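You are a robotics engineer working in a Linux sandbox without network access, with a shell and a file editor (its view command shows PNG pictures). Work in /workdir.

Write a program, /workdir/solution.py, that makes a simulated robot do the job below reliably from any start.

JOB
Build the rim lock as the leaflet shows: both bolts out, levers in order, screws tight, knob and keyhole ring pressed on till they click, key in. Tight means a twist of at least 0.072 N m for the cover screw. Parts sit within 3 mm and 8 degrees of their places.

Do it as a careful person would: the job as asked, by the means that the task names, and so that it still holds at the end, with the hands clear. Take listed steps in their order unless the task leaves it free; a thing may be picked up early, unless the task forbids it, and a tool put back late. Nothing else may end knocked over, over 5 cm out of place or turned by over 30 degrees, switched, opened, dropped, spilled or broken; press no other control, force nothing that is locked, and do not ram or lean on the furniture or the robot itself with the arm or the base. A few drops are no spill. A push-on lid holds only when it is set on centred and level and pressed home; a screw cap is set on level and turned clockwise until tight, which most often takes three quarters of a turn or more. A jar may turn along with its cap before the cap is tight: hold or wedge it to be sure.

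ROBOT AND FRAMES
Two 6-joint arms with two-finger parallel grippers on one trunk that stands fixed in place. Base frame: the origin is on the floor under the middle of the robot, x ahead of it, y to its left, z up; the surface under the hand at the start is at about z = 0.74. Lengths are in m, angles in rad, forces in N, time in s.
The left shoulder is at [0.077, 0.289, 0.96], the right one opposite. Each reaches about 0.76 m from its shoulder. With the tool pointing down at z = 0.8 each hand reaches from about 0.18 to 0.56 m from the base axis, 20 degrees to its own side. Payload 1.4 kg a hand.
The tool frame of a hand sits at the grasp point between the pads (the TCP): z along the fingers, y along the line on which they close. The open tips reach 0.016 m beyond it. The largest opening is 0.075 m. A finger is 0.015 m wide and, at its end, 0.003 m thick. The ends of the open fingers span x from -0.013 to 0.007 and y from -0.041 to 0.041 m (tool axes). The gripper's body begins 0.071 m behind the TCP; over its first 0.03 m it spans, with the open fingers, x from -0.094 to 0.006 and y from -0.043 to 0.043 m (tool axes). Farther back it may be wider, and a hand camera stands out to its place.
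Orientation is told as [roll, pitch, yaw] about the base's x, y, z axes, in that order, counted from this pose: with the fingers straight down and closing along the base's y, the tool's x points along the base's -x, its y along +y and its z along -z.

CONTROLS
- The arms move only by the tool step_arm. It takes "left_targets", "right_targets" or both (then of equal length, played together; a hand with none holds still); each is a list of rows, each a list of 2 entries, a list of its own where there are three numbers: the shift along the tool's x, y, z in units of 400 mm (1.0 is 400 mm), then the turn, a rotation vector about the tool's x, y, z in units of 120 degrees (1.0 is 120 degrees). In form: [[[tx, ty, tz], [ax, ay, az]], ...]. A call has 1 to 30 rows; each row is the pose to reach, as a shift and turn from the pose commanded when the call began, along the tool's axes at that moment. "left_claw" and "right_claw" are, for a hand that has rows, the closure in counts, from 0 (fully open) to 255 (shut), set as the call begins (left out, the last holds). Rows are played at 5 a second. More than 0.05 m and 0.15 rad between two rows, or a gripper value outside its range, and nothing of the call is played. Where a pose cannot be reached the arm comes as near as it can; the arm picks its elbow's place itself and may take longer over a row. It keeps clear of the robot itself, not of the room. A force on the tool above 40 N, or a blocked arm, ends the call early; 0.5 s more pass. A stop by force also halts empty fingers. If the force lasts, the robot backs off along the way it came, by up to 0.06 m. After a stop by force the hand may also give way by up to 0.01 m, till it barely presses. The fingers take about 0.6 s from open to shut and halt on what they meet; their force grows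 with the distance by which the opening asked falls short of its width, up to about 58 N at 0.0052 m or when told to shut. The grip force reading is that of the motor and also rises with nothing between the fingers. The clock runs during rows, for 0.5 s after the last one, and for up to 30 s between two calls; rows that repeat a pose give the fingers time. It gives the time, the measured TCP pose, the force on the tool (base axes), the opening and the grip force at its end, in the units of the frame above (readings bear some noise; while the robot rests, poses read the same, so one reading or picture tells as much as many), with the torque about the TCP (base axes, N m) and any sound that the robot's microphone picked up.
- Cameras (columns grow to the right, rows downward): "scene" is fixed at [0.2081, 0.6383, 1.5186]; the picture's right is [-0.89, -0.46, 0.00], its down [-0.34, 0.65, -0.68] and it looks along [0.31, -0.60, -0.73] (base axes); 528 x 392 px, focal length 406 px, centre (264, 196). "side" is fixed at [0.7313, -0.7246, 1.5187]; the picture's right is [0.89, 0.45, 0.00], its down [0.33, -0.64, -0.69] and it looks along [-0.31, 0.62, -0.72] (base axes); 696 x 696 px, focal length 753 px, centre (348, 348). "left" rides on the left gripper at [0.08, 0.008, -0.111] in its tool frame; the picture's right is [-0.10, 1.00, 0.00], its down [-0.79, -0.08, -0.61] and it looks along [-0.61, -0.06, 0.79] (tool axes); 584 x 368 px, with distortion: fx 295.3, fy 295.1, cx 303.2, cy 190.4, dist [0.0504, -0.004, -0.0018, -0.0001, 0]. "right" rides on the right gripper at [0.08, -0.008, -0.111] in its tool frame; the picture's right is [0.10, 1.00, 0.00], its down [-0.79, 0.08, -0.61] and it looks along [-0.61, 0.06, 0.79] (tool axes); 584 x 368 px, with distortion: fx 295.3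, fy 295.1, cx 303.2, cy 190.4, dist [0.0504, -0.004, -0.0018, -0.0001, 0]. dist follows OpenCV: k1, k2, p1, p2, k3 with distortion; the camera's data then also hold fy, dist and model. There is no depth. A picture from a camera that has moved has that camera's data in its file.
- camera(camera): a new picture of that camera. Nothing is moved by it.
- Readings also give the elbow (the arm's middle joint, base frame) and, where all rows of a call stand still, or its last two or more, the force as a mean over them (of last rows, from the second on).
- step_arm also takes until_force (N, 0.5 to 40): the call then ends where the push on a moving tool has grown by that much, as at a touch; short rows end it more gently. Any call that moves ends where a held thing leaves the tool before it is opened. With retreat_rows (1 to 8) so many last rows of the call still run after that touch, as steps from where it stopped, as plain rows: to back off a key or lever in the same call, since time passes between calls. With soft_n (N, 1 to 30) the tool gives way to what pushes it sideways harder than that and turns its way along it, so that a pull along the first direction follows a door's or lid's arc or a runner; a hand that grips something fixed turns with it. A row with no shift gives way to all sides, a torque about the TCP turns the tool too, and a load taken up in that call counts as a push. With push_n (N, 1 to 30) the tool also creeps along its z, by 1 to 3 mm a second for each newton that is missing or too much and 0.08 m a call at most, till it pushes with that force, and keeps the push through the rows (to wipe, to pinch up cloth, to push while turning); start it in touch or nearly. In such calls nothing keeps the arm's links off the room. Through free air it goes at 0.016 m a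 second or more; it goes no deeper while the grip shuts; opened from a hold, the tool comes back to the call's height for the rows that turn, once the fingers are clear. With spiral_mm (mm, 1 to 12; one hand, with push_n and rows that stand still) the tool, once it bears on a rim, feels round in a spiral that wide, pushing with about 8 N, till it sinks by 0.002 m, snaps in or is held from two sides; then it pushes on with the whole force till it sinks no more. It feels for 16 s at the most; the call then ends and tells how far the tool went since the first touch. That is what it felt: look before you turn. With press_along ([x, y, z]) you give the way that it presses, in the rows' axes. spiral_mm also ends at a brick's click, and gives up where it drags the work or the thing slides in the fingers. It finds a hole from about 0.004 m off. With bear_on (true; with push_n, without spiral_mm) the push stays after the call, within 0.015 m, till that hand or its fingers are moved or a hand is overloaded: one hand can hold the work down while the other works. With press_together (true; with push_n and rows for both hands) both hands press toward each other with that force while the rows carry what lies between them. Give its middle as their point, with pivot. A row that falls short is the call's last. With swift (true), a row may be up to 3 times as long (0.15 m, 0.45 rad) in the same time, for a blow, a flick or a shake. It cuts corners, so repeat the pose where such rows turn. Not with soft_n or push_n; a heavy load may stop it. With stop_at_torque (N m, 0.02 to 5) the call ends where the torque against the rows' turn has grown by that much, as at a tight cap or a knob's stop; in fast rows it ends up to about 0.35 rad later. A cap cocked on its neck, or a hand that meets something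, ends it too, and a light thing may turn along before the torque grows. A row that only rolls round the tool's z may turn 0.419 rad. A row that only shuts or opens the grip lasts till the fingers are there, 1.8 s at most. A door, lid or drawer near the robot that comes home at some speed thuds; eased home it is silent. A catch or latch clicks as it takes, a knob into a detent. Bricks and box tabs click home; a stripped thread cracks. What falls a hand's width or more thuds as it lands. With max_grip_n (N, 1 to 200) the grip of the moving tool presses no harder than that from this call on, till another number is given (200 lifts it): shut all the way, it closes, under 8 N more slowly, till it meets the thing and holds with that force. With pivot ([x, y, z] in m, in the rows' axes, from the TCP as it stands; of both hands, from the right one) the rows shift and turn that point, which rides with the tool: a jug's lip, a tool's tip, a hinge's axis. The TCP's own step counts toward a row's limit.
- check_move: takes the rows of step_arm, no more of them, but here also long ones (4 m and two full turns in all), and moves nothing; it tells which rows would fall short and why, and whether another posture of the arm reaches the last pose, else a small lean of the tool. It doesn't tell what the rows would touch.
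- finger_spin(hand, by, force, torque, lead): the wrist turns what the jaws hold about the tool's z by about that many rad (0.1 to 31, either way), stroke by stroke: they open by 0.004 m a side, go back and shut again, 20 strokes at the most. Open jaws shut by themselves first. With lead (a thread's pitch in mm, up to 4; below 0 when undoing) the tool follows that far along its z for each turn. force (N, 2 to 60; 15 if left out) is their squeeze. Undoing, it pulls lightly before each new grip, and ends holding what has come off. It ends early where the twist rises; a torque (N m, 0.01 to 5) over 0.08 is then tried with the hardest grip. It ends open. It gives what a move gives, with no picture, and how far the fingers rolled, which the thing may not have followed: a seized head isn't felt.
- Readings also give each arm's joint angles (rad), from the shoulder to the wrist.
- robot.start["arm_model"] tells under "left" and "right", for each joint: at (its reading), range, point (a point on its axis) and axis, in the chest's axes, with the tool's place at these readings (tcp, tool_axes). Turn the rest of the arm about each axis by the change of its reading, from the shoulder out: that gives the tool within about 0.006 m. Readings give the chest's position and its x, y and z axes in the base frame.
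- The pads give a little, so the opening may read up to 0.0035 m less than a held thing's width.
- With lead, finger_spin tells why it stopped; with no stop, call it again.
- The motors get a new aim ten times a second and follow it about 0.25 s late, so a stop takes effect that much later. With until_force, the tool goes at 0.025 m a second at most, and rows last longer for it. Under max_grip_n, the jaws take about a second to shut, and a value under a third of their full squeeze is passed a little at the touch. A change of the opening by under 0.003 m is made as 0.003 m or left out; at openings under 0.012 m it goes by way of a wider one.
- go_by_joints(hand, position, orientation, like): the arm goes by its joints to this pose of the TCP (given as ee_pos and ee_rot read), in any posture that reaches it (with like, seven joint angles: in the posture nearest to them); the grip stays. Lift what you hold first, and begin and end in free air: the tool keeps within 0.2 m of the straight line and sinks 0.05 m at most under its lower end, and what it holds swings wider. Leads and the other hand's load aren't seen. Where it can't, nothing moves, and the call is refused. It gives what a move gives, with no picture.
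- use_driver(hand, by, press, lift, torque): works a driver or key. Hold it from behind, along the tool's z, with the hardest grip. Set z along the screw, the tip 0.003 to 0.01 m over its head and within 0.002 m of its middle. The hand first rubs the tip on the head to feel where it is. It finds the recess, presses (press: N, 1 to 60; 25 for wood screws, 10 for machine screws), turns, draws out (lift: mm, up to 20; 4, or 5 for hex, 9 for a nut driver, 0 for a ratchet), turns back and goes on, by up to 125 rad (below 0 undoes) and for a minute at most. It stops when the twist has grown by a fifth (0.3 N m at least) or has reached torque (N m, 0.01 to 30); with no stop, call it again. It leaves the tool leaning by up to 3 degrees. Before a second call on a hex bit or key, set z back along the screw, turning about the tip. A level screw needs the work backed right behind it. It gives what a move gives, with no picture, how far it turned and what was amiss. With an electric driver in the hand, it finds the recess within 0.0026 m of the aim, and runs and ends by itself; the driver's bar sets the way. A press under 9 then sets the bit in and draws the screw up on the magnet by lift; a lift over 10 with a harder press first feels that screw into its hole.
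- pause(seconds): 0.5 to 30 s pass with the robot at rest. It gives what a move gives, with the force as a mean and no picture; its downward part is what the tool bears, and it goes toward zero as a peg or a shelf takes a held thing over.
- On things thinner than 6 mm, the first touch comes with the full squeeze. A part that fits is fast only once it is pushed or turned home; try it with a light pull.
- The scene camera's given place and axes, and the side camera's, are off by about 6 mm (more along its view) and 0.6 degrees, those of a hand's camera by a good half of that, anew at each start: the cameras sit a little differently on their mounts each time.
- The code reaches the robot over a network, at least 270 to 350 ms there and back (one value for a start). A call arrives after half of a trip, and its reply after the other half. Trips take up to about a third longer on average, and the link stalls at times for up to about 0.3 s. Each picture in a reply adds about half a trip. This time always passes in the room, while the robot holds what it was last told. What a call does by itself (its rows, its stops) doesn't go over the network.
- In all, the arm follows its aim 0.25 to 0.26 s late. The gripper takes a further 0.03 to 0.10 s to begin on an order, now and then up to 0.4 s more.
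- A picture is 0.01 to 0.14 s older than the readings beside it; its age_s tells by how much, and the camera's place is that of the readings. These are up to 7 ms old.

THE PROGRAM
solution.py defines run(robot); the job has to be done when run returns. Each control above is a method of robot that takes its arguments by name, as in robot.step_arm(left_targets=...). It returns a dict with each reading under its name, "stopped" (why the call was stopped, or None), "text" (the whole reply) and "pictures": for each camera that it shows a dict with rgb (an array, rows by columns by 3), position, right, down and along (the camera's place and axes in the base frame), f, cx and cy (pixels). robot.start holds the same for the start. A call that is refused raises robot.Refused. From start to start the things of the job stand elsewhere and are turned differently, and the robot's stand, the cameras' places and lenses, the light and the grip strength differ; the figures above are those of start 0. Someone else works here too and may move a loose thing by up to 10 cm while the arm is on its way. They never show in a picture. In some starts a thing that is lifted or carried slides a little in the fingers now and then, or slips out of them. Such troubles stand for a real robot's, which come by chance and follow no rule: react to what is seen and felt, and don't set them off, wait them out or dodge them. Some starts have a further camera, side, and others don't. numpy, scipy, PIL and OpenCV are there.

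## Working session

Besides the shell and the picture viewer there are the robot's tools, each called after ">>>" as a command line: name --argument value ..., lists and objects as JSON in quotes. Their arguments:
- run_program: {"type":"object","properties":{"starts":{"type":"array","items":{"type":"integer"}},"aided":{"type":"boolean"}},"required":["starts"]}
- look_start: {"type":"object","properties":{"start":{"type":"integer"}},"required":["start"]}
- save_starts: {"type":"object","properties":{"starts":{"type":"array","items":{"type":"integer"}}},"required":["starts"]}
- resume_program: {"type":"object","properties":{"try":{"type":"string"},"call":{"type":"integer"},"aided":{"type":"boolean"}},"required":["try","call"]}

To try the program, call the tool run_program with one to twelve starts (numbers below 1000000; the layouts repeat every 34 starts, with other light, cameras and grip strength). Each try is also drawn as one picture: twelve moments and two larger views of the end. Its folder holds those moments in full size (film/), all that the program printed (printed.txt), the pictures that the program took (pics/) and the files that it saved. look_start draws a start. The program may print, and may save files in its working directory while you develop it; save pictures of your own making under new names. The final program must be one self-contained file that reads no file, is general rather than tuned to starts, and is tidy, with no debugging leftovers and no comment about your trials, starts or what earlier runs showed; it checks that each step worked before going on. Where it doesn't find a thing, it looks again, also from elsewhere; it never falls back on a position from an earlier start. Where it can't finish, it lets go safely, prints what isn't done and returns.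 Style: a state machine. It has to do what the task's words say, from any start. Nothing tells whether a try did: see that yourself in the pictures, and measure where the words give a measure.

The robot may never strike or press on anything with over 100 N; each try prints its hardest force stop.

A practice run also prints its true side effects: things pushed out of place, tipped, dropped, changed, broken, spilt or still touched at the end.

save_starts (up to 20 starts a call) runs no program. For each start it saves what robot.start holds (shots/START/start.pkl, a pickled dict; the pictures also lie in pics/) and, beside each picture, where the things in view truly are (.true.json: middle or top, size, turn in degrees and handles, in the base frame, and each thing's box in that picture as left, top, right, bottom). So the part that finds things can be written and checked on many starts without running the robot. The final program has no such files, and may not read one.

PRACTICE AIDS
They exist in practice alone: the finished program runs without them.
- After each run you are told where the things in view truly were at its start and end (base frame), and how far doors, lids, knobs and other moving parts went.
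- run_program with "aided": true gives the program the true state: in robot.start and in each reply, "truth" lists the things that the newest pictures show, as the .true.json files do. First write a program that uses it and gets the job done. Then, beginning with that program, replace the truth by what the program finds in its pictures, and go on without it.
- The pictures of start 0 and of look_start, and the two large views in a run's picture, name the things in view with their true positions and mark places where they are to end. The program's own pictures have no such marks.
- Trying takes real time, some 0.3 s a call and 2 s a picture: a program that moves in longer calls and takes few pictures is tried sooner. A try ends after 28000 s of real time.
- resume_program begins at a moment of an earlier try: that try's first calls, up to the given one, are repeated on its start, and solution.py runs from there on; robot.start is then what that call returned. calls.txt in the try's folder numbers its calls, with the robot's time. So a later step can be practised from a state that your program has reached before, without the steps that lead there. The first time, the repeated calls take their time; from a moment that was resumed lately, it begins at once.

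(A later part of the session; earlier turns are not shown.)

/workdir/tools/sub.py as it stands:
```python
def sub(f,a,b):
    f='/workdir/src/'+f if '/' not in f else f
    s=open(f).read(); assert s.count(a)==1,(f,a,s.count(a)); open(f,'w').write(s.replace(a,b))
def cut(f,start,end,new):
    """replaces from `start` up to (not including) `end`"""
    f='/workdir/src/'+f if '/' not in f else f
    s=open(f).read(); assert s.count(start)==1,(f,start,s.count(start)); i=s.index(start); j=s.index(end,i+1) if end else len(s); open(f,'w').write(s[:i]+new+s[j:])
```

```bash
cd /workdir && export OMP_NUM_THREADS=1 && python3 - <<'E'
import sys; sys.path.insert(0,'tools')
from sub import *
sub('tools/examfeat.py',"        A=[]\n","        A=[]\n        for v in views+list(bef.values()): v.balance=np.float32(next(a for a in B.arms if a.side==v.side).balance)\n")
E
time timeout 570 python3 tools/examfeat.py - 051_start1029 051_start103 051_start104 051_start105 047_ > /tmp/feat.txt; grep " ck " /tmp/feat.txt | sort -k3,3 -s | cut -c1-105 | sed 's/ ck / /; s/  */ /g; s/rev.*now/now/';  grep " ex " /tmp/feat.txt | sed 's/ ex / /; s/  */ /g; s/old [^ ]* //'
```

```text
t136 key 1156 ( 429 -147 794) s 0.57 old 0.40 new 0.45 now 0.57 gain 0.42 rest 0
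t137 key 1518 ( 424 -85 795) s 0.43 old 0.09 new 0.30 now 0.43 gain 0.32 rest 0
t139 key 1719 ( 379 -144 794) s 0.34 old 0.20 new 0.25 now 0.34 gain 0.24 rest 0
t140 key 1219 ( 326 -39 795) s 0.44 old 0.31 new 0.32 now 0.44 gain 0.32 rest 0
t144 key 1238 ( 429 13 793) s 0.44 old 0.35 new 0.40 now 0.44 gain 0.38 rest 0
t144 key 1308 ( 433 13 795) s 0.44 old 0.37 new 0.46 now 0.44 gain 0.36 rest 0
1032 key 1381 ( 476 -192 794) s 0.53 old 0.23 new 0.31 now 0.53 gain 0.43 rest 0
1038 key 1748 ( 471 -204 795) s 0.48 old 0.55 new 0.68 now 0.48 gain 0.43 rest 0
1043 key 1542 ( 472 -41 794) s 0.52 old 0.49 new 0.59 now 0.52 gain 0.48 rest 0
1049 key 1188 ( 437 98 796) s 0.49 old 0.36 new 0.49 now 0.49 gain 0.37 rest 0
t136 spindle 943 ( 483 -199 778) s 0.56 old 0.60 new 0.63 now 0.56 gain 0.46 rest 0
t137 spindle 1158 ( 483 -135 778) s 0.27 old -0.60 new -0.59 now 0.27 gain 0.03 rest 0
t137 spindle 1247 ( 480 -136 779) s 0.45 old 0.56 new 0.65 now 0.45 gain 0.29 rest 0
t139 spindle 1257 ( 440 -204 772) s 0.31 old 0.42 new 0.46 now 0.31 gain 0.21 rest 0
t139 spindle 1314 ( 436 -195 779) s 0.47 old 0.31 new 0.56 now 0.47 gain 0.40 rest 0
t140 spindle 972 ( 383 -91 780) s 0.47 old 0.50 new 0.55 now 0.47 gain 0.41 rest 0
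t144 spindle 1013 ( 488 -38 778) s 0.45 old 0.02 new 0.43 now 0.45 gain 0.41 rest 0
1032 spindle 1076 ( 531 -244 778) s 0.49 old 0.48 new 0.58 now 0.49 gain 0.41 rest 0
1038 spindle 1466 ( 525 -258 779) s 0.46 old -0.04 new 0.23 now 0.46 gain 0.40 rest 0
1041 spindle 1137 ( 439 -246 779) s 0.31 old -0.51 new 0.14 now 0.31 gain 0.27 rest 0
1043 spindle 1267 ( 527 -95 779) s 0.41 old -0.00 new 0.30 now 0.41 gain 0.38 rest 0
1049 spindle 980 ( 491 44 778) s 0.59 old 0.61 new 0.72 now 0.59 gain 0.36 rest 0
t135 spring 748 ( 463 -73 761) s 0.77 old 0.89 new 0.91 now 0.77 gain 0.48 rest 0
t136 spring 559 ( 504 -114 760) s 0.51 old 0.81 new 0.81 now 0.51 gain 0.07 rest 0
t137 spring 589 ( 499 -50 764) s 0.24 old 0.65 new 0.68 now 0.24 gain -0.04 rest 0
t138 spring 556 ( 450 -54 761) s 0.48 old 0.74 new 0.75 now 0.48 gain 0.28 rest 0
t139 spring 801 ( 457 -110 762) s 0.63 old 0.70 new 0.70 now 0.63 gain 0.43 rest 0
t140 spring 523 ( 402 -5 763) s 0.24 old 0.78 new 0.82 now 0.24 gain 0.11 rest 0
t141 spring 659 ( 503 -51 762) s 0.63 old 0.65 new 0.67 now 0.63 gain 0.49 rest 0
t142 spring 595 ( 497 -162 762) s 0.46 old 0.60 new 0.60 now 0.46 gain 0.34 rest 0
t144 spring 531 ( 507 47 762) s 0.42 old 0.69 new 0.72 now 0.42 gain 0.22 rest 0
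1032 spring 558 ( 550 -158 762) s 0.50 old 0.73 new 0.74 now 0.50 gain 0.23 rest 0
1038 spring 569 ( 545 -172 768) s 0.48 old 0.57 new 0.57 now 0.48 gain 0.33 rest 0
1041 spring 488 ( 458 -159 760) s 0.28 old 0.78 new 0.80 now 0.28 gain 0.10 rest 0
1043 spring 595 ( 548 -10 763) s 0.41 old 0.62 new 0.63 now 0.41 gain 0.32 rest 0
1049 spring 551 ( 512 128 768) s 0.41 old 0.81 new 0.82 now 0.41 gain 0.31 rest 0
1049 spring 610 ( 512 128 761) s 0.46 old 0.74 new 0.74 now 0.46 gain 0.31 rest 0
1050 spring 696 ( 551 -52 767) s 0.67 old 0.73 new 0.80 now 0.67 gain 0.48 rest 0
1050 spring 906 ( 551 -45 762) s 0.52 old 0.66 new 0.75 now 0.52 gain 0.34 rest 0
t134 spring 711 ( 586 -18 747) s 0.16 new 0.10 rev -0.32 now 0.18 gain -0.02 rest 1 room 0.7 sunk 0.00 clut 0.97 near 12.0
t134 spring 741 ( 761 -45 749) s 0.17 new 0.56 rev 0.35 now 0.11 gain 0.10 rest 0 room 0.8 sunk 0.00 clut 1.00 near 12.0
t134 spring 838 ( 404 34 752) s 0.40 new -0.18 rev -0.32 now 0.49 gain 0.04 rest 0 room -0.5 sunk 0.80 clut 0.00 near -0.5
t134 spring 846 ( 403 72 782) s 0.16 new -0.13 rev -0.22 now 0.18 gain 0.06 rest 0 room 0.5 sunk 0.00 clut 0.00 near 0.5
t134 spring 993 ( 804 -76 801) s 0.17 new 0.44 rev 0.08 now 0.04 gain -0.03 rest 0 room 12.0 sunk 0.00 clut 0.00 near 12.0
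t135 follower 673 ( 449 -157 764) s 0.64 new 0.49 rev 0.82 now 0.61 gain 0.53 rest 0 room 0.9 sunk 0.00 clut 0.00 near 0.9
t135 first screw 837 ( 405 -169 779) s 0.64 new 0.31 rev 0.52 now 0.63 gain 0.60 rest 0 room -0.5 sunk 0.11 clut 0.00 near -0.5
t135 first screw 876 ( 415 -286 746) s 0.27 new 0.23 rev 0.17 now 0.15 gain 0.02 rest 0 room 0.1 sunk 0.00 clut 1.00 near 12.0
t135 first screw 904 ( 417 -283 745) s 0.27 new 0.31 rev 0.33 now 0.15 gain 0.12 rest 1 room 0.6 sunk 0.00 clut 1.00 near 12.0
t135 first screw 960 ( 447 -287 747) s 0.25 new -0.15 rev -0.02 now 0.22 gain 0.22 rest 0 room -0.3 sunk 0.00 clut 1.00 near 12.0
t135 first screw 995 ( 458 -274 744) s 0.26 new 0.35 rev 0.08 now 0.14 gain 0.14 rest 1 room 0.8 sunk 0.00 clut 1.00 near 12.0
t135 first screw 1027 ( 496 -259 745) s 0.23 new 0.25 rev -0.13 now 0.09 gain 0.08 rest 1 room 0.7 sunk 0.00 clut 0.00 near 12.0
t135 first screw 1062 ( 446 -311 744) s 0.15 new 0.10 rev 0.12 now 0.14 gain 0.09 rest 1 room 0.0 sunk 0.00 clut 1.00 near 12.0
t135 first screw 1070 ( 493 -278 747) s 0.25 new 0.44 rev 0.39 now 0.18 gain 0.10 rest 0 room 1.1 sunk 0.00 clut 0.17 near 12.0
t135 first screw 1103 ( 477 -264 744) s 0.19 new 0.96 rev 0.96 now 0.03 gain -0.00 rest 1 room -0.4 sunk 0.00 clut 0.00 near 12.0
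t135 first screw 1136 ( 475 -305 746) s 0.15 new 0.14 rev 0.17 now 0.13 gain 0.13 rest 1 room 1.0 sunk 0.00 clut 1.00 near 12.0
t135 first screw 1142 ( 494 -22 748) s 0.35 new 0.05 rev 0.13 now 0.36 gain 0.23 rest 0 room -0.7 sunk 0.31 clut 0.00 near -0.5
t135 first screw 1171 ( 465 -59 778) s 0.33 new 0.37 rev 0.61 now 0.13 gain 0.10 rest 0 room -0.5 sunk 0.17 clut 0.00 near -0.5
t135 first screw 1199 ( 538 28 744) s 0.20 new -0.20 rev -0.56 now 0.15 gain 0.04 rest 1 room -0.5 sunk 0.43 clut 0.00 near -0.5
t135 first screw 1207 ( 494 32 740) s 0.33 new -0.21 rev 0.00 now 0.00 gain 0.00 rest 0 room -3.8 sunk 0.37 clut 0.00 near -0.5
t135 first screw 1214 ( 607 26 741) s 0.28 new -0.21 rev -0.45 now 0.02 gain 0.01 rest 0 room -3.3 sunk 0.36 clut 0.00 near -0.5
t135 first screw 1272 ( 471 -175 781) s 0.25 new 0.10 rev 0.16 now 0.17 gain 0.02 rest 0 room 0.5 sunk 0.00 clut 0.00 near 0.5
t137 latch 475 ( 499 -78 761) s 0.70 new 0.48 rev 0.92 now 0.70 gain 0.63 rest 0 room 0.5 sunk 0.00 clut 0.00 near 0.5
t137 first screw 648 ( 661 -92 748) s 0.37 new 0.68 rev 0.69 now 0.31 gain 0.01 rest 0 room -0.4 sunk 0.00 clut 0.00 near 12.0
t137 first screw 665 ( 661 -92 748) s 0.38 new 0.72 rev 0.73 now 0.38 gain 0.03 rest 0 room -0.4 sunk 0.00 clut 0.00 near 12.0
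t137 first screw 894 ( 434 -152 770) s 0.64 new 0.34 rev 0.56 now 0.69 gain 0.44 rest 0 room -0.5 sunk 0.21 clut 0.00 near -0.5
t137 first screw 916 ( 434 -152 770) s 0.64 new 0.32 rev 0.53 now 0.67 gain 0.42 rest 0 room -0.5 sunk 0.17 clut 0.00 near -0.5
t137 spindle 1180 ( 456 -117 787) s 0.44 new 0.32 rev 0.53 now 0.43 gain 0.41 rest 0 room 0.9 sunk 0.00 clut 0.00 near 0.9
t137 keyhole ring 1312 ( 656 -35 744) s 0.67 new 0.47 rev 0.14 now 0.57 gain 0.34 rest 1 room -0.3 sunk 0.00 clut 0.00 near 12.0
t137 keyhole ring 1334 ( 656 -35 743) s 0.67 new 0.71 rev 0.72 now 0.51 gain 0.51 rest 1 room -0.3 sunk 0.00 clut 0.00 near 12.0
t138 cover 575 ( 550 -225 760) s 0.64 new 0.94 rev 0.88 now 0.48 gain -0.01 rest 1 room 8.7 sunk 0.00 clut 0.96 near 8.7
t138 cover 596 ( 550 -224 761) s 0.63 new 0.94 rev 0.91 now 0.51 gain 0.01 rest 1 room 8.7 sunk 0.00 clut 0.96 near 8.7
t139 latch 407 ( 223 -275 763) s 0.38 new 0.61 rev 0.55 now 0.61 gain 0.40 rest 0 room 0.6 sunk 0.00 clut 0.14 near 12.0
t139 latch 423 ( 269 -271 748) s 0.69 new 0.86 rev 0.87 now 0.57 gain 0.40 rest 0 room -0.2 sunk 0.00 clut 0.00 near 9.0
t139 latch 461 ( 353 135 761) s 0.52 new 0.49 rev 0.46 now 0.26 gain 0.25 rest 0 room 7.2 sunk 0.00 clut 0.00 near 12.0
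t139 latch 491 ( 363 128 752) s 0.72 new 0.94 rev 0.93 now 0.58 gain 0.57 rest 0 room 0.5 sunk 0.00 clut 0.00 near 12.0
t139 latch 571 ( 360 126 750) s 0.73 new 0.85 rev 0.84 now 0.58 gain 0.57 rest 0 room -0.8 sunk 0.00 clut 0.00 near 12.0
t139 spindle 1277 ( 418 -201 787) s 0.50 new 0.32 rev 0.53 now 0.51 gain 0.46 rest 0 room 0.5 sunk 0.00 clut 0.00 near 0.5
t139 key 1559 ( 566 -31 747) s 0.65 new 0.73 rev 0.77 now 0.44 gain 0.35 rest 0 room 0.5 sunk 0.00 clut 0.00 near 1.5
t139 key 1660 ( 252 350 744) s 0.60 new 0.74 rev 0.72 now 0.49 gain 0.47 rest 1 room -0.6 sunk 0.00 clut 0.00 near 12.0
t140 rose 1033 ( 381 -90 780) s 0.62 new 0.40 rev 0.67 now 0.50 gain 0.45 rest 0 room -0.5 sunk 0.00 clut 0.00 near -0.5
t141 green lever 321 ( 620 101 755) s 0.62 new 0.83 rev 0.80 now 0.47 gain 0.35 rest 1 room -0.5 sunk 0.03 clut 0.00 near -0.5
t141 first screw 969 ( 457 313 745) s 0.25 new 0.37 rev 0.35 now 0.24 gain 0.24 rest 1 room 0.8 sunk 0.00 clut 0.00 near 12.0
t141 first screw 1003 ( 459 309 745) s 0.23 new 0.32 rev 0.25 now 0.21 gain 0.18 rest 1 room 0.7 sunk 0.00 clut 0.00 near 12.0
t141 first screw 1076 ( 439 255 744) s 0.21 new 0.29 rev 0.25 now 0.24 gain 0.24 rest 1 room 0.8 sunk 0.00 clut 0.00 near 12.0
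t141 first screw 1106 ( 440 256 746) s 0.25 new 0.42 rev 0.40 now 0.25 gain 0.25 rest 0 room 0.8 sunk 0.00 clut 0.00 near 12.0
t142 green lever 341 ( 621 3 755) s 0.60 new 0.83 rev 0.83 now 0.40 gain 0.19 rest 1 room 0.5 sunk 0.00 clut 0.00 near 0.5
t142 green lever 381 ( 290 -148 742) s 0.67 new 0.78 rev 0.78 now 0.42 gain 0.42 rest 1 room 0.1 sunk 0.00 clut 0.00 near 12.0
t142 cover 612 ( 565 -402 762) s 0.51 new 0.92 rev 0.89 now 0.53 gain 0.04 rest 1 room 12.0 sunk 0.00 clut 0.99 near 12.0
t142 cover 628 ( 565 -402 762) s 0.50 new 0.93 rev 0.89 now 0.50 gain 0.06 rest 1 room 12.0 sunk 0.00 clut 0.99 near 12.0
t143 white lever 399 ( 624 -68 754) s 0.45 new 0.94 rev 0.89 now 0.19 gain -0.03 rest 0 room 0.9 sunk 0.00 clut 0.18 near 12.0
t143 white lever 435 ( 634 -69 754) s 0.31 new 0.93 rev 0.91 now 0.26 gain 0.14 rest 0 room 0.4 sunk 0.00 clut 0.52 near 12.0
t143 white lever 481 ( 636 -77 754) s 0.30 new 0.92 rev 0.89 now 0.26 gain 0.10 rest 0 room 0.6 sunk 0.00 clut 0.67 near 12.0
t144 green lever 300 ( 582 175 755) s 0.63 new 0.81 rev 0.80 now 0.53 gain 0.27 rest 1 room 0.5 sunk 0.00 clut 0.00 near 0.5
t144 key 1268 ( 430 13 793) s 0.45 new 0.21 rev 0.45 now 0.44 gain 0.38 rest 0 room -0.5 sunk 0.00 clut 0.00 near -0.5
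t145 green lever 358 ( 610 102 753) s 0.56 new 0.82 rev 0.80 now 0.53 gain 0.07 rest 1 room -0.5 sunk 0.12 clut 0.00 near -0.5
t145 green lever 381 ( 610 102 753) s 0.55 new 0.82 rev 0.79 now 0.52 gain 0.03 rest 1 room -0.5 sunk 0.15 clut 0.00 near -0.5
t145 spring 630 ( 739 32 752) s 0.24 new 0.87 rev 0.87 now 0.09 gain 0.01 rest 0 room -0.2 sunk 0.00 clut 0.99 near 12.0
t145 spring 647 ( 741 39 751) s 0.19 new 0.89 rev 0.89 now 0.11 gain 0.01 rest 0 room -1.9 sunk 0.00 clut 1.00 near 12.0
t145 spring 735 ( 757 39 755) s 0.19 new 0.88 rev 0.87 now 0.10 gain -0.01 rest 0 room 0.9 sunk 0.00 clut 1.00 near 12.0
t145 spring 840 ( 756 41 755) s 0.19 new 0.86 rev 0.82 now 0.11 gain 0.01 rest 0 room 2.2 sunk 0.00 clut 1.00 near 12.0
1029 green lever 369 ( 604 103 756) s 0.62 new 0.82 rev 0.81 now 0.37 gain 0.25 rest 1 room 0.5 sunk 0.00 clut 0.00 near 0.5
1029 spring 600 ( 710 -89 806) s 0.19 new 0.74 rev 0.82 now 0.04 gain 0.00 rest 0 room 12.0 sunk 0.00 clut 0.00 near 12.0
1029 spring 757 ( 602 -62 758) s 0.17 new -0.74 rev -0.84 now 0.05 gain -0.01 rest 0 room -0.5 sunk 0.02 clut 0.00 near -0.5
1029 spring 772 ( 219 -65 750) s 0.16 new 0.74 rev 0.51 now 0.08 gain 0.02 rest 0 room -0.2 sunk 0.00 clut 0.97 near 12.0
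1029 spring 890 ( 736 45 753) s 0.19 new 0.75 rev 0.68 now 0.00 gain -0.00 rest 0 room -0.4 sunk 0.00 clut 0.92 near 12.0
1029 spring 963 ( 600 -63 762) s 0.20 new -0.77 rev -0.88 now 0.06 gain -0.01 rest 0 room 0.9 sunk 0.00 clut 0.00 near 0.9
1029 spring 987 ( 711 -4 823) s 0.17 new 0.69 rev 0.69 now 0.02 gain -0.00 rest 0 room 12.0 sunk 0.00 clut 0.00 near 12.0
1029 spring 1028 ( 470 -357 752) s 0.29 new -0.10 rev -0.10 now 0.13 gain 0.12 rest 0 room -0.2 sunk 0.00 clut 1.00 near 12.0
1029 spring 1040 ( 566 -290 746) s 0.20 new 0.01 rev 0.02 now 0.37 gain 0.00 rest 1 room -0.2 sunk 0.00 clut 1.00 near 12.0
1029 spring 1106 ( 709 -249 834) s 0.18 new 0.93 rev 0.98 now 0.03 gain 0.00 rest 0 room 12.0 sunk 0.00 clut 0.00 near 12.0
1029 spring 1182 ( 471 -358 746) s 0.48 new 0.04 rev 0.11 now 0.25 gain 0.23 rest 1 room 0.7 sunk 0.00 clut 1.00 near 12.0
1029 spring 1208 ( 605 -386 747) s 0.19 new 0.03 rev 0.02 now 0.17 gain -0.02 rest 1 room 1.0 sunk 0.00 clut 1.00 near 12.0
1029 spring 1231 ( 723 -283 748) s 0.30 new 0.99 rev 0.98 now 0.05 gain 0.01 rest 0 room -0.3 sunk 0.00 clut 1.00 near 12.0
1029 spring 1609 ( 724 -284 748) s 0.34 new 0.99 rev 0.98 now 0.01 gain -0.01 rest 1 room -0.0 sunk 0.00 clut 1.00 near 12.0
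1029 spring 1826 ( 730 -324 752) s 0.19 new 0.30 rev -0.14 now 0.00 gain -0.02 rest 0 room 1.1 sunk 0.00 clut 0.54 near 12.0
1029 spring 1848 ( 702 -185 741) s 0.17 new -0.73 rev -0.65 now 0.17 gain -0.02 rest 0 room -4.6 sunk 0.00 clut 0.27 near 12.0
1029 spring 1926 ( 704 -179 738) s 0.22 new -0.86 rev -0.92 now 0.26 gain -0.03 rest 0 room -7.0 sunk 0.00 clut 0.38 near 12.0
1029 spring 1983 ( 702 -46 842) s 0.19 new 0.70 rev 0.69 now 0.02 gain -0.01 rest 0 room 12.0 sunk 0.00 clut 0.00 near 12.0
1029 spring 2189 ( 720 25 847) s 0.21 new 0.73 rev 0.84 now 0.10 gain 0.02 rest 0 room 12.0 sunk 0.00 clut 0.00 near 12.0
1029 spring 2196 ( 740 50 750) s 0.20 new 0.77 rev 0.80 now 0.02 gain -0.00 rest 0 room -2.8 sunk 0.00 clut 0.99 near 12.0
1029 spring 2289 ( 699 -52 844) s 0.20 new 0.70 rev 0.67 now 0.04 gain -0.01 rest 0 room 12.0 sunk 0.00 clut 0.00 near 12.0
1029 spring 2295 ( 730 -22 753) s 0.18 new 0.64 rev 0.62 now 0.00 gain -0.00 rest 0 room -0.3 sunk 0.00 clut 0.93 near 12.0
1029 spring 2332 ( 756 46 754) s 0.16 new 0.78 rev 0.74 now 0.07 gain -0.00 rest 0 room 1.1 sunk 0.00 clut 1.00 near 12.0
1029 spring 2419 ( 707 -33 828) s 0.18 new 0.79 rev 0.85 now 0.05 gain 0.01 rest 0 room 12.0 sunk 0.00 clut 0.00 near 12.0
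1029 spring 2716 ( 723 22 849) s 0.20 new 0.77 rev 0.81 now 0.03 gain 0.01 rest 0 room 12.0 sunk 0.00 clut 0.00 near 12.0
1032 deadbolt 217 ( 334 -117 750) s 0.74 new 0.96 rev 0.97 now 0.65 gain 0.60 rest 1 room 0.2 sunk 0.00 clut 0.00 near 12.0
1038 spring 587 ( 546 -173 767) s 0.55 new 0.24 rev 0.39 now 0.37 gain 0.24 rest 0 room 0.5 sunk 0.00 clut 0.00 near 0.5
1038 first screw 635 ( 475 -108 747) s 0.21 new 0.61 rev 0.00 now 0.00 gain 0.00 rest 0 room -0.5 sunk 0.01 clut 0.00 near -0.5
1038 first screw 661 ( 478 -64 745) s 0.18 new -0.21 rev -0.61 now 0.17 gain 0.00 rest 1 room -0.5 sunk 0.50 clut 0.00 near -0.5
1038 first screw 681 ( 592 -70 739) s 0.33 new -0.61 rev -0.72 now 0.34 gain -0.00 rest 0 room -5.2 sunk 0.45 clut 0.00 near -0.5
1038 first screw 743 ( 398 -106 746) s 0.24 new 0.11 rev 0.17 now 0.26 gain 0.25 rest 0 room -0.2 sunk 0.00 clut 0.00 near 12.0
1038 first screw 836 ( 405 -103 749) s 0.26 new 0.08 rev -0.01 now 0.19 gain 0.19 rest 0 room -0.3 sunk 0.00 clut 0.00 near 12.0
1038 first screw 845 ( 436 70 753) s 0.23 new -0.48 rev -0.67 now 0.18 gain 0.01 rest 0 room -0.5 sunk 0.34 clut 0.00 near -0.5
1038 first screw 853 ( 735 -270 785) s 0.16 new 0.31 rev -0.35 now 0.13 gain -0.01 rest 0 room 12.0 sunk 0.00 clut 0.00 near 12.0
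1038 first screw 884 ( 490 -129 772) s 0.17 new -0.22 rev -0.44 now 0.27 gain 0.21 rest 0 room -0.5 sunk 0.26 clut 0.00 near -0.5
1038 first screw 1069 ( 695 -204 743) s 0.15 new -0.82 rev -0.93 now 0.10 gain -0.01 rest 1 room -0.2 sunk 0.00 clut 0.25 near 12.0
1038 key 1688 ( 475 100 744) s 0.65 new 0.85 rev 0.00 now 0.00 gain 0.00 rest 1 room 1.3 sunk 0.00 clut 0.00 near 12.0
1041 spindle 1096 ( 331 25 746) s 0.53 new 0.71 rev 0.00 now 0.00 gain 0.00 rest 0 room 0.5 sunk 0.00 clut 0.00 near 2.5
1041 spindle 1169 ( 682 -257 747) s 0.28 new 0.72 rev 0.42 now 0.11 gain 0.03 rest 0 room -0.2 sunk 0.00 clut 1.00 near 12.0
1041 spindle 1235 ( 314 -59 767) s 0.21 new 0.01 rev 0.01 now 0.12 gain 0.08 rest 1 room -0.5 sunk 0.18 clut 0.00 near -0.5
1041 spindle 1249 ( 560 -425 751) s 0.32 new 0.08 rev 0.05 now 0.21 gain 0.20 rest 0 room 0.0 sunk 0.00 clut 1.00 near 12.0
1041 spindle 1294 ( 573 -491 767) s 0.34 new -0.15 rev -0.12 now 0.10 gain 0.06 rest 0 room -0.0 sunk 0.00 clut 0.67 near 12.0
1041 spindle 1306 ( 506 -33 764) s 0.22 new -0.12 rev -0.24 now 0.06 gain -0.03 rest 0 room -0.5 sunk 0.16 clut 0.00 near -0.5
1041 spindle 1319 ( 757 -445 767) s 0.30 new 0.20 rev -0.36 now 0.02 gain 0.01 rest 0 room 0.9 sunk 0.00 clut 0.51 near 12.0
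1041 spindle 1391 ( 180 3 755) s 0.39 new 0.00 rev -0.32 now 0.06 gain -0.01 rest 0 room -0.0 sunk 0.00 clut 1.00 near 12.0
1041 spindle 1397 ( 191 579 768) s 0.20 new 0.10 rev -0.31 now 0.06 gain -0.01 rest 0 room 1.0 sunk 0.00 clut 0.65 near 12.0
1041 spindle 1411 ( 544 -503 746) s 0.36 new 0.23 rev 0.05 now 0.25 gain 0.24 rest 0 room 0.6 sunk 0.00 clut 1.00 near 12.0
1041 spindle 1418 ( 655 -142 782) s 0.28 new 0.15 rev -0.55 now 0.09 gain 0.00 rest 0 room 12.0 sunk 0.00 clut 0.00 near 12.0
1041 spindle 1444 ( 184 336 757) s 0.35 new 0.47 rev -0.31 now 0.09 gain -0.00 rest 0 room -0.0 sunk 0.00 clut 0.80 near 12.0
1041 spindle 1452 ( 304 -18 766) s 0.28 new 0.00 rev 0.00 now 0.00 gain 0.00 rest 0 room -0.5 sunk 0.19 clut 0.00 near -0.5
1041 spindle 1459 ( 537 -379 749) s 0.38 new 0.08 rev 0.20 now 0.17 gain 0.15 rest 0 room 0.9 sunk 0.00 clut 1.00 near 12.0
1041 spindle 1528 ( 314 -59 767) s 0.21 new 0.01 rev 0.02 now 0.11 gain 0.08 rest 0 room -0.5 sunk 0.17 clut 0.00 near -0.5
1041 spindle 1615 ( 183 21 747) s 0.31 new 0.07 rev -0.44 now 0.13 gain 0.00 rest 0 room -0.1 sunk 0.00 clut 0.94 near 12.0
1041 spindle 1621 ( 184 198 749) s 0.37 new 0.19 rev -0.47 now 0.22 gain 0.01 rest 0 room -0.3 sunk 0.00 clut 0.80 near 12.0
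1041 spindle 1630 ( 181 -156 740) s 0.26 new -0.29 rev -0.49 now 0.18 gain 0.01 rest 0 room -7.3 sunk 0.00 clut 1.00 near 12.0
1041 spindle 1657 ( 317 -9 773) s 0.23 new 0.00 rev 0.00 now 0.00 gain 0.00 rest 0 room 0.5 sunk 0.00 clut 0.00 near 0.5
1041 spindle 1664 ( 474 -12 757) s 0.42 new 0.22 rev 0.00 now 0.00 gain 0.00 rest 0 room -0.5 sunk 0.05 clut 0.00 near -0.5
1041 spindle 1717 ( 446 -110 769) s 0.24 new -0.22 rev -0.44 now 0.20 gain 0.04 rest 0 room -0.5 sunk 0.07 clut 0.00 near -0.5
1041 spindle 1794 ( 536 -383 748) s 0.33 new 0.02 rev 0.02 now 0.22 gain 0.18 rest 0 room 1.0 sunk 0.00 clut 1.00 near 12.0
1041 spindle 1853 ( 576 -488 747) s 0.38 new -0.41 rev -0.38 now 0.26 gain 0.25 rest 0 room 0.7 sunk 0.00 clut 1.00 near 12.0
1041 spindle 1859 ( 668 -422 747) s 0.44 new 0.43 rev -0.09 now 0.30 gain -0.00 rest 0 room 1.1 sunk 0.00 clut 0.99 near 12.0
1041 spindle 1865 ( 703 -408 806) s 0.47 new 0.40 rev -0.04 now 0.16 gain 0.01 rest 0 room 12.0 sunk 0.00 clut 0.00 near 12.0
1043 follower 492 ( 540 -98 765) s 0.63 new 0.36 rev 0.59 now 0.60 gain 0.55 rest 0 room 0.5 sunk 0.00 clut 0.00 near 0.5
1043 spring 556 ( 356 -200 746) s 0.35 new 0.13 rev 0.17 now 0.15 gain 0.15 rest 1 room 0.7 sunk 0.00 clut 0.00 near 12.0
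1043 rose 1290 ( 720 329 744) s 0.69 new 0.96 rev 0.94 now 0.64 gain 0.64 rest 1 room 0.6 sunk 0.00 clut 0.00 near 12.0
1043 key 1474 ( 407 -40 746) s 0.61 new 0.57 rev 0.55 now 0.57 gain -0.03 rest 1 room -0.5 sunk 0.02 clut 0.00 near -0.5
1048 red lever 267 ( 604 78 756) s 0.66 new 0.92 rev 0.90 now 0.59 gain 0.53 rest 1 room 0.5 sunk 0.00 clut 0.00 near 0.5
1048 red lever 300 ( 615 67 756) s 0.70 new 0.95 rev 0.96 now 0.67 gain 0.59 rest 1 room 0.5 sunk 0.00 clut 0.00 near 0.5
1048 red lever 344 ( 332 -62 742) s 0.73 new 0.98 rev 0.98 now 0.72 gain 0.71 rest 1 room 0.6 sunk 0.00 clut 0.00 near 12.0
1048 green lever 446 ( 662 81 755) s 0.46 new 0.83 rev 0.83 now 0.54 gain 0.44 rest 1 room -0.5 sunk 0.02 clut 0.00 near -0.5
1048 green lever 477 ( 659 84 756) s 0.56 new 0.84 rev 0.84 now 0.55 gain 0.46 rest 1 room 0.5 sunk 0.00 clut 0.00 near 0.5
1048 green lever 596 ( 635 102 755) s 0.63 new 0.89 rev 0.93 now 0.60 gain 0.52 rest 1 room 0.5 sunk 0.00 clut 0.00 near 0.5
1048 green lever 628 ( 636 101 755) s 0.62 new 0.89 rev 0.93 now 0.59 gain 0.52 rest 1 room 0.5 sunk 0.00 clut 0.00 near 0.5
1048 green lever 661 ( 654 122 752) s 0.67 new 0.87 rev 0.92 now 0.62 gain 0.59 rest 0 room 0.5 sunk 0.00 clut 0.00 near 0.5
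1048 green lever 694 ( 653 125 751) s 0.66 new 0.86 rev 0.89 now 0.58 gain 0.56 rest 0 room 0.5 sunk 0.00 clut 0.00 near 0.5
1048 green lever 718 ( 634 140 750) s 0.66 new 0.79 rev 0.78 now 0.48 gain 0.44 rest 0 room 0.1 sunk 0.00 clut 0.00 near 1.5
1048 green lever 750 ( 630 146 745) s 0.67 new 0.79 rev 0.78 now 0.47 gain 0.46 rest 0 room -0.5 sunk 0.02 clut 0.00 near -0.5
1048 green lever 773 ( 523 196 753) s 0.41 new 0.02 rev 0.07 now 0.21 gain 0.20 rest 0 room -4.3 sunk 0.00 clut 0.00 near 7.5
1049 follower 477 ( 569 136 749) s 0.68 new 0.90 rev 0.91 now 0.71 gain 0.64 rest 0 room 0.6 sunk 0.00 clut 0.00 near 1.5
1049 spring 571 ( 513 130 763) s 0.69 new 0.36 rev 0.59 now 0.44 gain 0.30 rest 0 room -0.5 sunk 0.04 clut 0.00 near -0.5
1050 green lever 352 ( 618 77 755) s 0.64 new 0.84 rev 0.85 now 0.45 gain 0.36 rest 1 room -0.5 sunk 0.02 clut 0.00 near -0.5
1050 green lever 386 ( 614 81 755) s 0.64 new 0.85 rev 0.86 now 0.42 gain 0.32 rest 1 room -0.5 sunk 0.01 clut 0.00 near -0.5
1050 green lever 440 ( 339 -80 742) s 0.68 new 0.79 rev 0.78 now 0.64 gain 0.60 rest 1 room 0.3 sunk 0.00 clut 0.00 near 12.0
1050 spring 718 ( 551 -49 766) s 0.63 new 0.33 rev 0.55 now 0.64 gain 0.45 rest 0 room 0.5 sunk 0.00 clut 0.00 near 0.5
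1050 spring 782 ( 552 -46 765) s 0.65 new 0.33 rev 0.54 now 0.65 gain 0.51 rest 0 room -0.5 sunk 0.11 clut 0.00 near -0.5
1050 second screw 1409 ( 770 422 746) s 0.16 new -0.36 rev -0.78 now 0.05 gain 0.01 rest 1 room -0.2 sunk 0.00 clut 0.00 near 12.0
1050 second screw 1416 ( 274 -414 830) s 0.15 new -0.05 rev -0.67 now 0.01 gain 0.00 rest 0 room 12.0 sunk 0.00 clut 0.00 near 12.0
1050 second screw 1583 ( 471 -35 765) s 0.42 new -0.18 rev -0.25 now 0.58 gain 0.03 rest 0 room -0.5 sunk 0.56 clut 0.00 near -0.5
1050 second screw 1779 ( 407 86 743) s 0.15 new -0.09 rev -0.19 now 0.03 gain -0.05 rest 1 room -0.5 sunk 0.85 clut 0.00 near -0.5
1050 second screw 1934 ( 485 -11 750) s 0.15 new 0.25 rev 0.45 now 0.08 gain 0.08 rest 0 room -0.5 sunk 0.54 clut 0.00 near -0.5
1050 second screw 2078 ( 470 125 745) s 0.20 new -0.27 rev -0.67 now 0.21 gain -0.00 rest 1 room -0.5 sunk 0.51 clut 0.00 near -0.5
1050 second screw 2084 ( 497 124 740) s 0.25 new -0.12 rev -0.62 now 0.25 gain 0.02 rest 0 room -5.4 sunk 0.37 clut 0.00 near -0.5
1050 second screw 2092 ( 539 123 745) s 0.16 new -0.40 rev -0.79 now 0.16 gain 0.04 rest 1 room -0.5 sunk 0.27 clut 0.00 near -0.5
1050 second screw 2209 ( 230 36 821) s 0.21 new 0.42 rev -0.59 now 0.07 gain 0.06 rest 0 room 12.0 sunk 0.00 clut 0.00 near 12.0
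1050 second screw 2339 ( 484 -11 759) s 0.17 new 0.08 rev 0.19 now 0.15 gain 0.06 rest 0 room -0.5 sunk 0.00 clut 0.00 near -0.5
1050 second screw 2418 ( 471 -34 764) s 0.41 new -0.17 rev -0.25 now 0.55 gain 0.02 rest 0 room -0.5 sunk 0.56 clut 0.00 near -0.5
1050 second screw 2496 ( 782 424 737) s 0.21 new 0.02 rev -0.49 now 0.09 gain -0.01 rest 0 room -8.5 sunk 0.00 clut 0.00 near 12.0
1050 second screw 2907 ( 272 123 744) s 0.20 new 0.26 rev -0.43 now 0.09 gain 0.02 rest 1 room -0.3 sunk 0.00 clut 0.91 near 12.0
1050 second screw 2952 ( 272 134 744) s 0.18 new 0.66 rev 0.00 now 0.00 gain 0.00 rest 1 room 0.6 sunk 0.00 clut 1.00 near 12.0
1050 second screw 2982 ( 490 7 747) s 0.21 new -0.30 rev -0.53 now 0.16 gain -0.07 rest 0 room -0.5 sunk 0.37 clut 0.00 near -0.5
1050 second screw 3145 ( 474 126 743) s 0.19 new -0.22 rev -0.73 now 0.22 gain 0.04 rest 1 room -0.5 sunk 0.55 clut 0.00 near -0.5
1050 second screw 3205 ( 491 6 748) s 0.21 new -0.21 rev -0.39 now 0.20 gain -0.00 rest 0 room -0.5 sunk 0.34 clut 0.00 near -0.5
1050 second screw 3551 ( 530 1 745) s 0.28 new -0.21 rev -0.41 now 0.26 gain -0.07 rest 0 room -0.5 sunk 0.73 clut 0.00 near -0.5
1050 second screw 3572 ( 556 -285 744) s 0.27 new -0.30 rev -0.24 now 0.26 gain 0.26 rest 1 room 0.4 sunk 0.00 clut 1.00 near 12.0
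1050 second screw 3647 ( 483 314 758) s 0.26 new -0.42 rev -0.52 now 0.22 gain 0.03 rest 0 room -0.5 sunk 0.28 clut 0.00 near -0.5
1052 spring 491 ( 179 30 746) s 0.48 new 0.23 rev 0.00 now 0.00 gain 0.00 rest 1 room 0.8 sunk 0.00 clut 0.00 near 12.0
1052 spring 510 ( 258 110 743) s 0.32 new 0.00 rev 0.00 now 0.00 gain 0.00 rest 0 room -4.2 sunk 0.38 clut 0.42 near -0.5
1052 spring 529 ( 182 29 746) s 0.43 new 0.12 rev 0.42 now 0.30 gain 0.12 rest 1 room 0.0 sunk 0.00 clut 0.00 near 12.0
1052 spring 536 ( 338 -11 780) s 0.31 new -0.19 rev -0.38 now 0.40 gain -0.01 rest 0 room -0.5 sunk 0.01 clut 0.00 near -0.5
1052 spring 620 ( 394 -639 752) s 0.19 new -0.97 rev 0.00 now 0.00 gain 0.00 rest 0 room -0.3 sunk 0.00 clut 0.00 near 12.0
1052 spring 686 ( 160 26 747) s 0.30 new -0.34 rev -0.43 now 0.09 gain -0.04 rest 1 room 0.7 sunk 0.00 clut 0.00 near 12.0
1052 spring 761 ( 494 -210 754) s 0.23 new 0.03 rev 0.01 now 0.23 gain 0.22 rest 0 room 7.4 sunk 0.00 clut 1.00 near 12.0
1052 spring 767 ( 463 -229 746) s 0.34 new 0.10 rev 0.03 now 0.26 gain 0.26 rest 1 room 0.8 sunk 0.00 clut 1.00 near 12.0
1052 spring 846 ( 491 -330 749) s 0.18 new 0.03 rev 0.01 now 0.30 gain 0.28 rest 1 room 0.8 sunk 0.00 clut 1.00 near 12.0
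1052 spring 897 ( 442 -208 765) s 0.18 new -0.08 rev -0.25 now 0.12 gain 0.12 rest 0 room 12.0 sunk 0.00 clut 0.96 near 12.0
1052 spring 962 ( 404 34 752) s 0.49 new -0.18 rev -0.30 now 0.55 gain 0.05 rest 0 room -0.5 sunk 0.75 clut 0.00 near -0.5
1052 spring 986 ( 431 -209 751) s 0.16 new 0.06 rev 0.11 now 0.21 gain 0.10 rest 0 room 0.7 sunk 0.00 clut 1.00 near 12.0
1052 spring 1037 ( 404 34 753) s 0.35 new -0.26 rev -0.42 now 0.45 gain 0.04 rest 0 room -0.5 sunk 0.72 clut 0.00 near -0.5
1052 spring 1249 ( 495 -209 746) s 0.17 new 0.14 rev 0.22 now 0.21 gain 0.13 rest 1 room 0.7 sunk 0.00 clut 1.00 near 12.0
1052 spring 1284 ( 356 69 777) s 0.24 new -0.01 rev -0.02 now 0.22 gain 0.05 rest 0 room -0.5 sunk 0.07 clut 0.00 near -0.5
1052 spring 1290 ( 430 -209 747) s 0.17 new 0.10 rev 0.20 now 0.20 gain 0.12 rest 1 room 0.7 sunk 0.00 clut 1.00 near 12.0
1052 spring 1511 ( 351 62 782) s 0.17 new -0.08 rev -0.14 now 0.16 gain 0.07 rest 0 room 0.5 sunk 0.00 clut 0.00 near 0.5
1052 spring 1721 ( 362 61 766) s 0.44 new 0.14 rev 0.27 now 0.46 gain 0.19 rest 0 room -0.5 sunk 0.58 clut 0.00 near -0.5
1052 spring 2110 ( 362 55 770) s 0.26 new 0.01 rev 0.01 now 0.21 gain 0.10 rest 0 room -0.5 sunk 0.20 clut 0.00 near -0.5
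1052 spring 2263 ( 351 14 769) s 0.48 new 0.04 rev 0.06 now 0.52 gain 0.25 rest 0 room -0.5 sunk 0.38 clut 0.00 near -0.5
real	2m59.198s
user	2m52.855s
sys	0m2.293s
```

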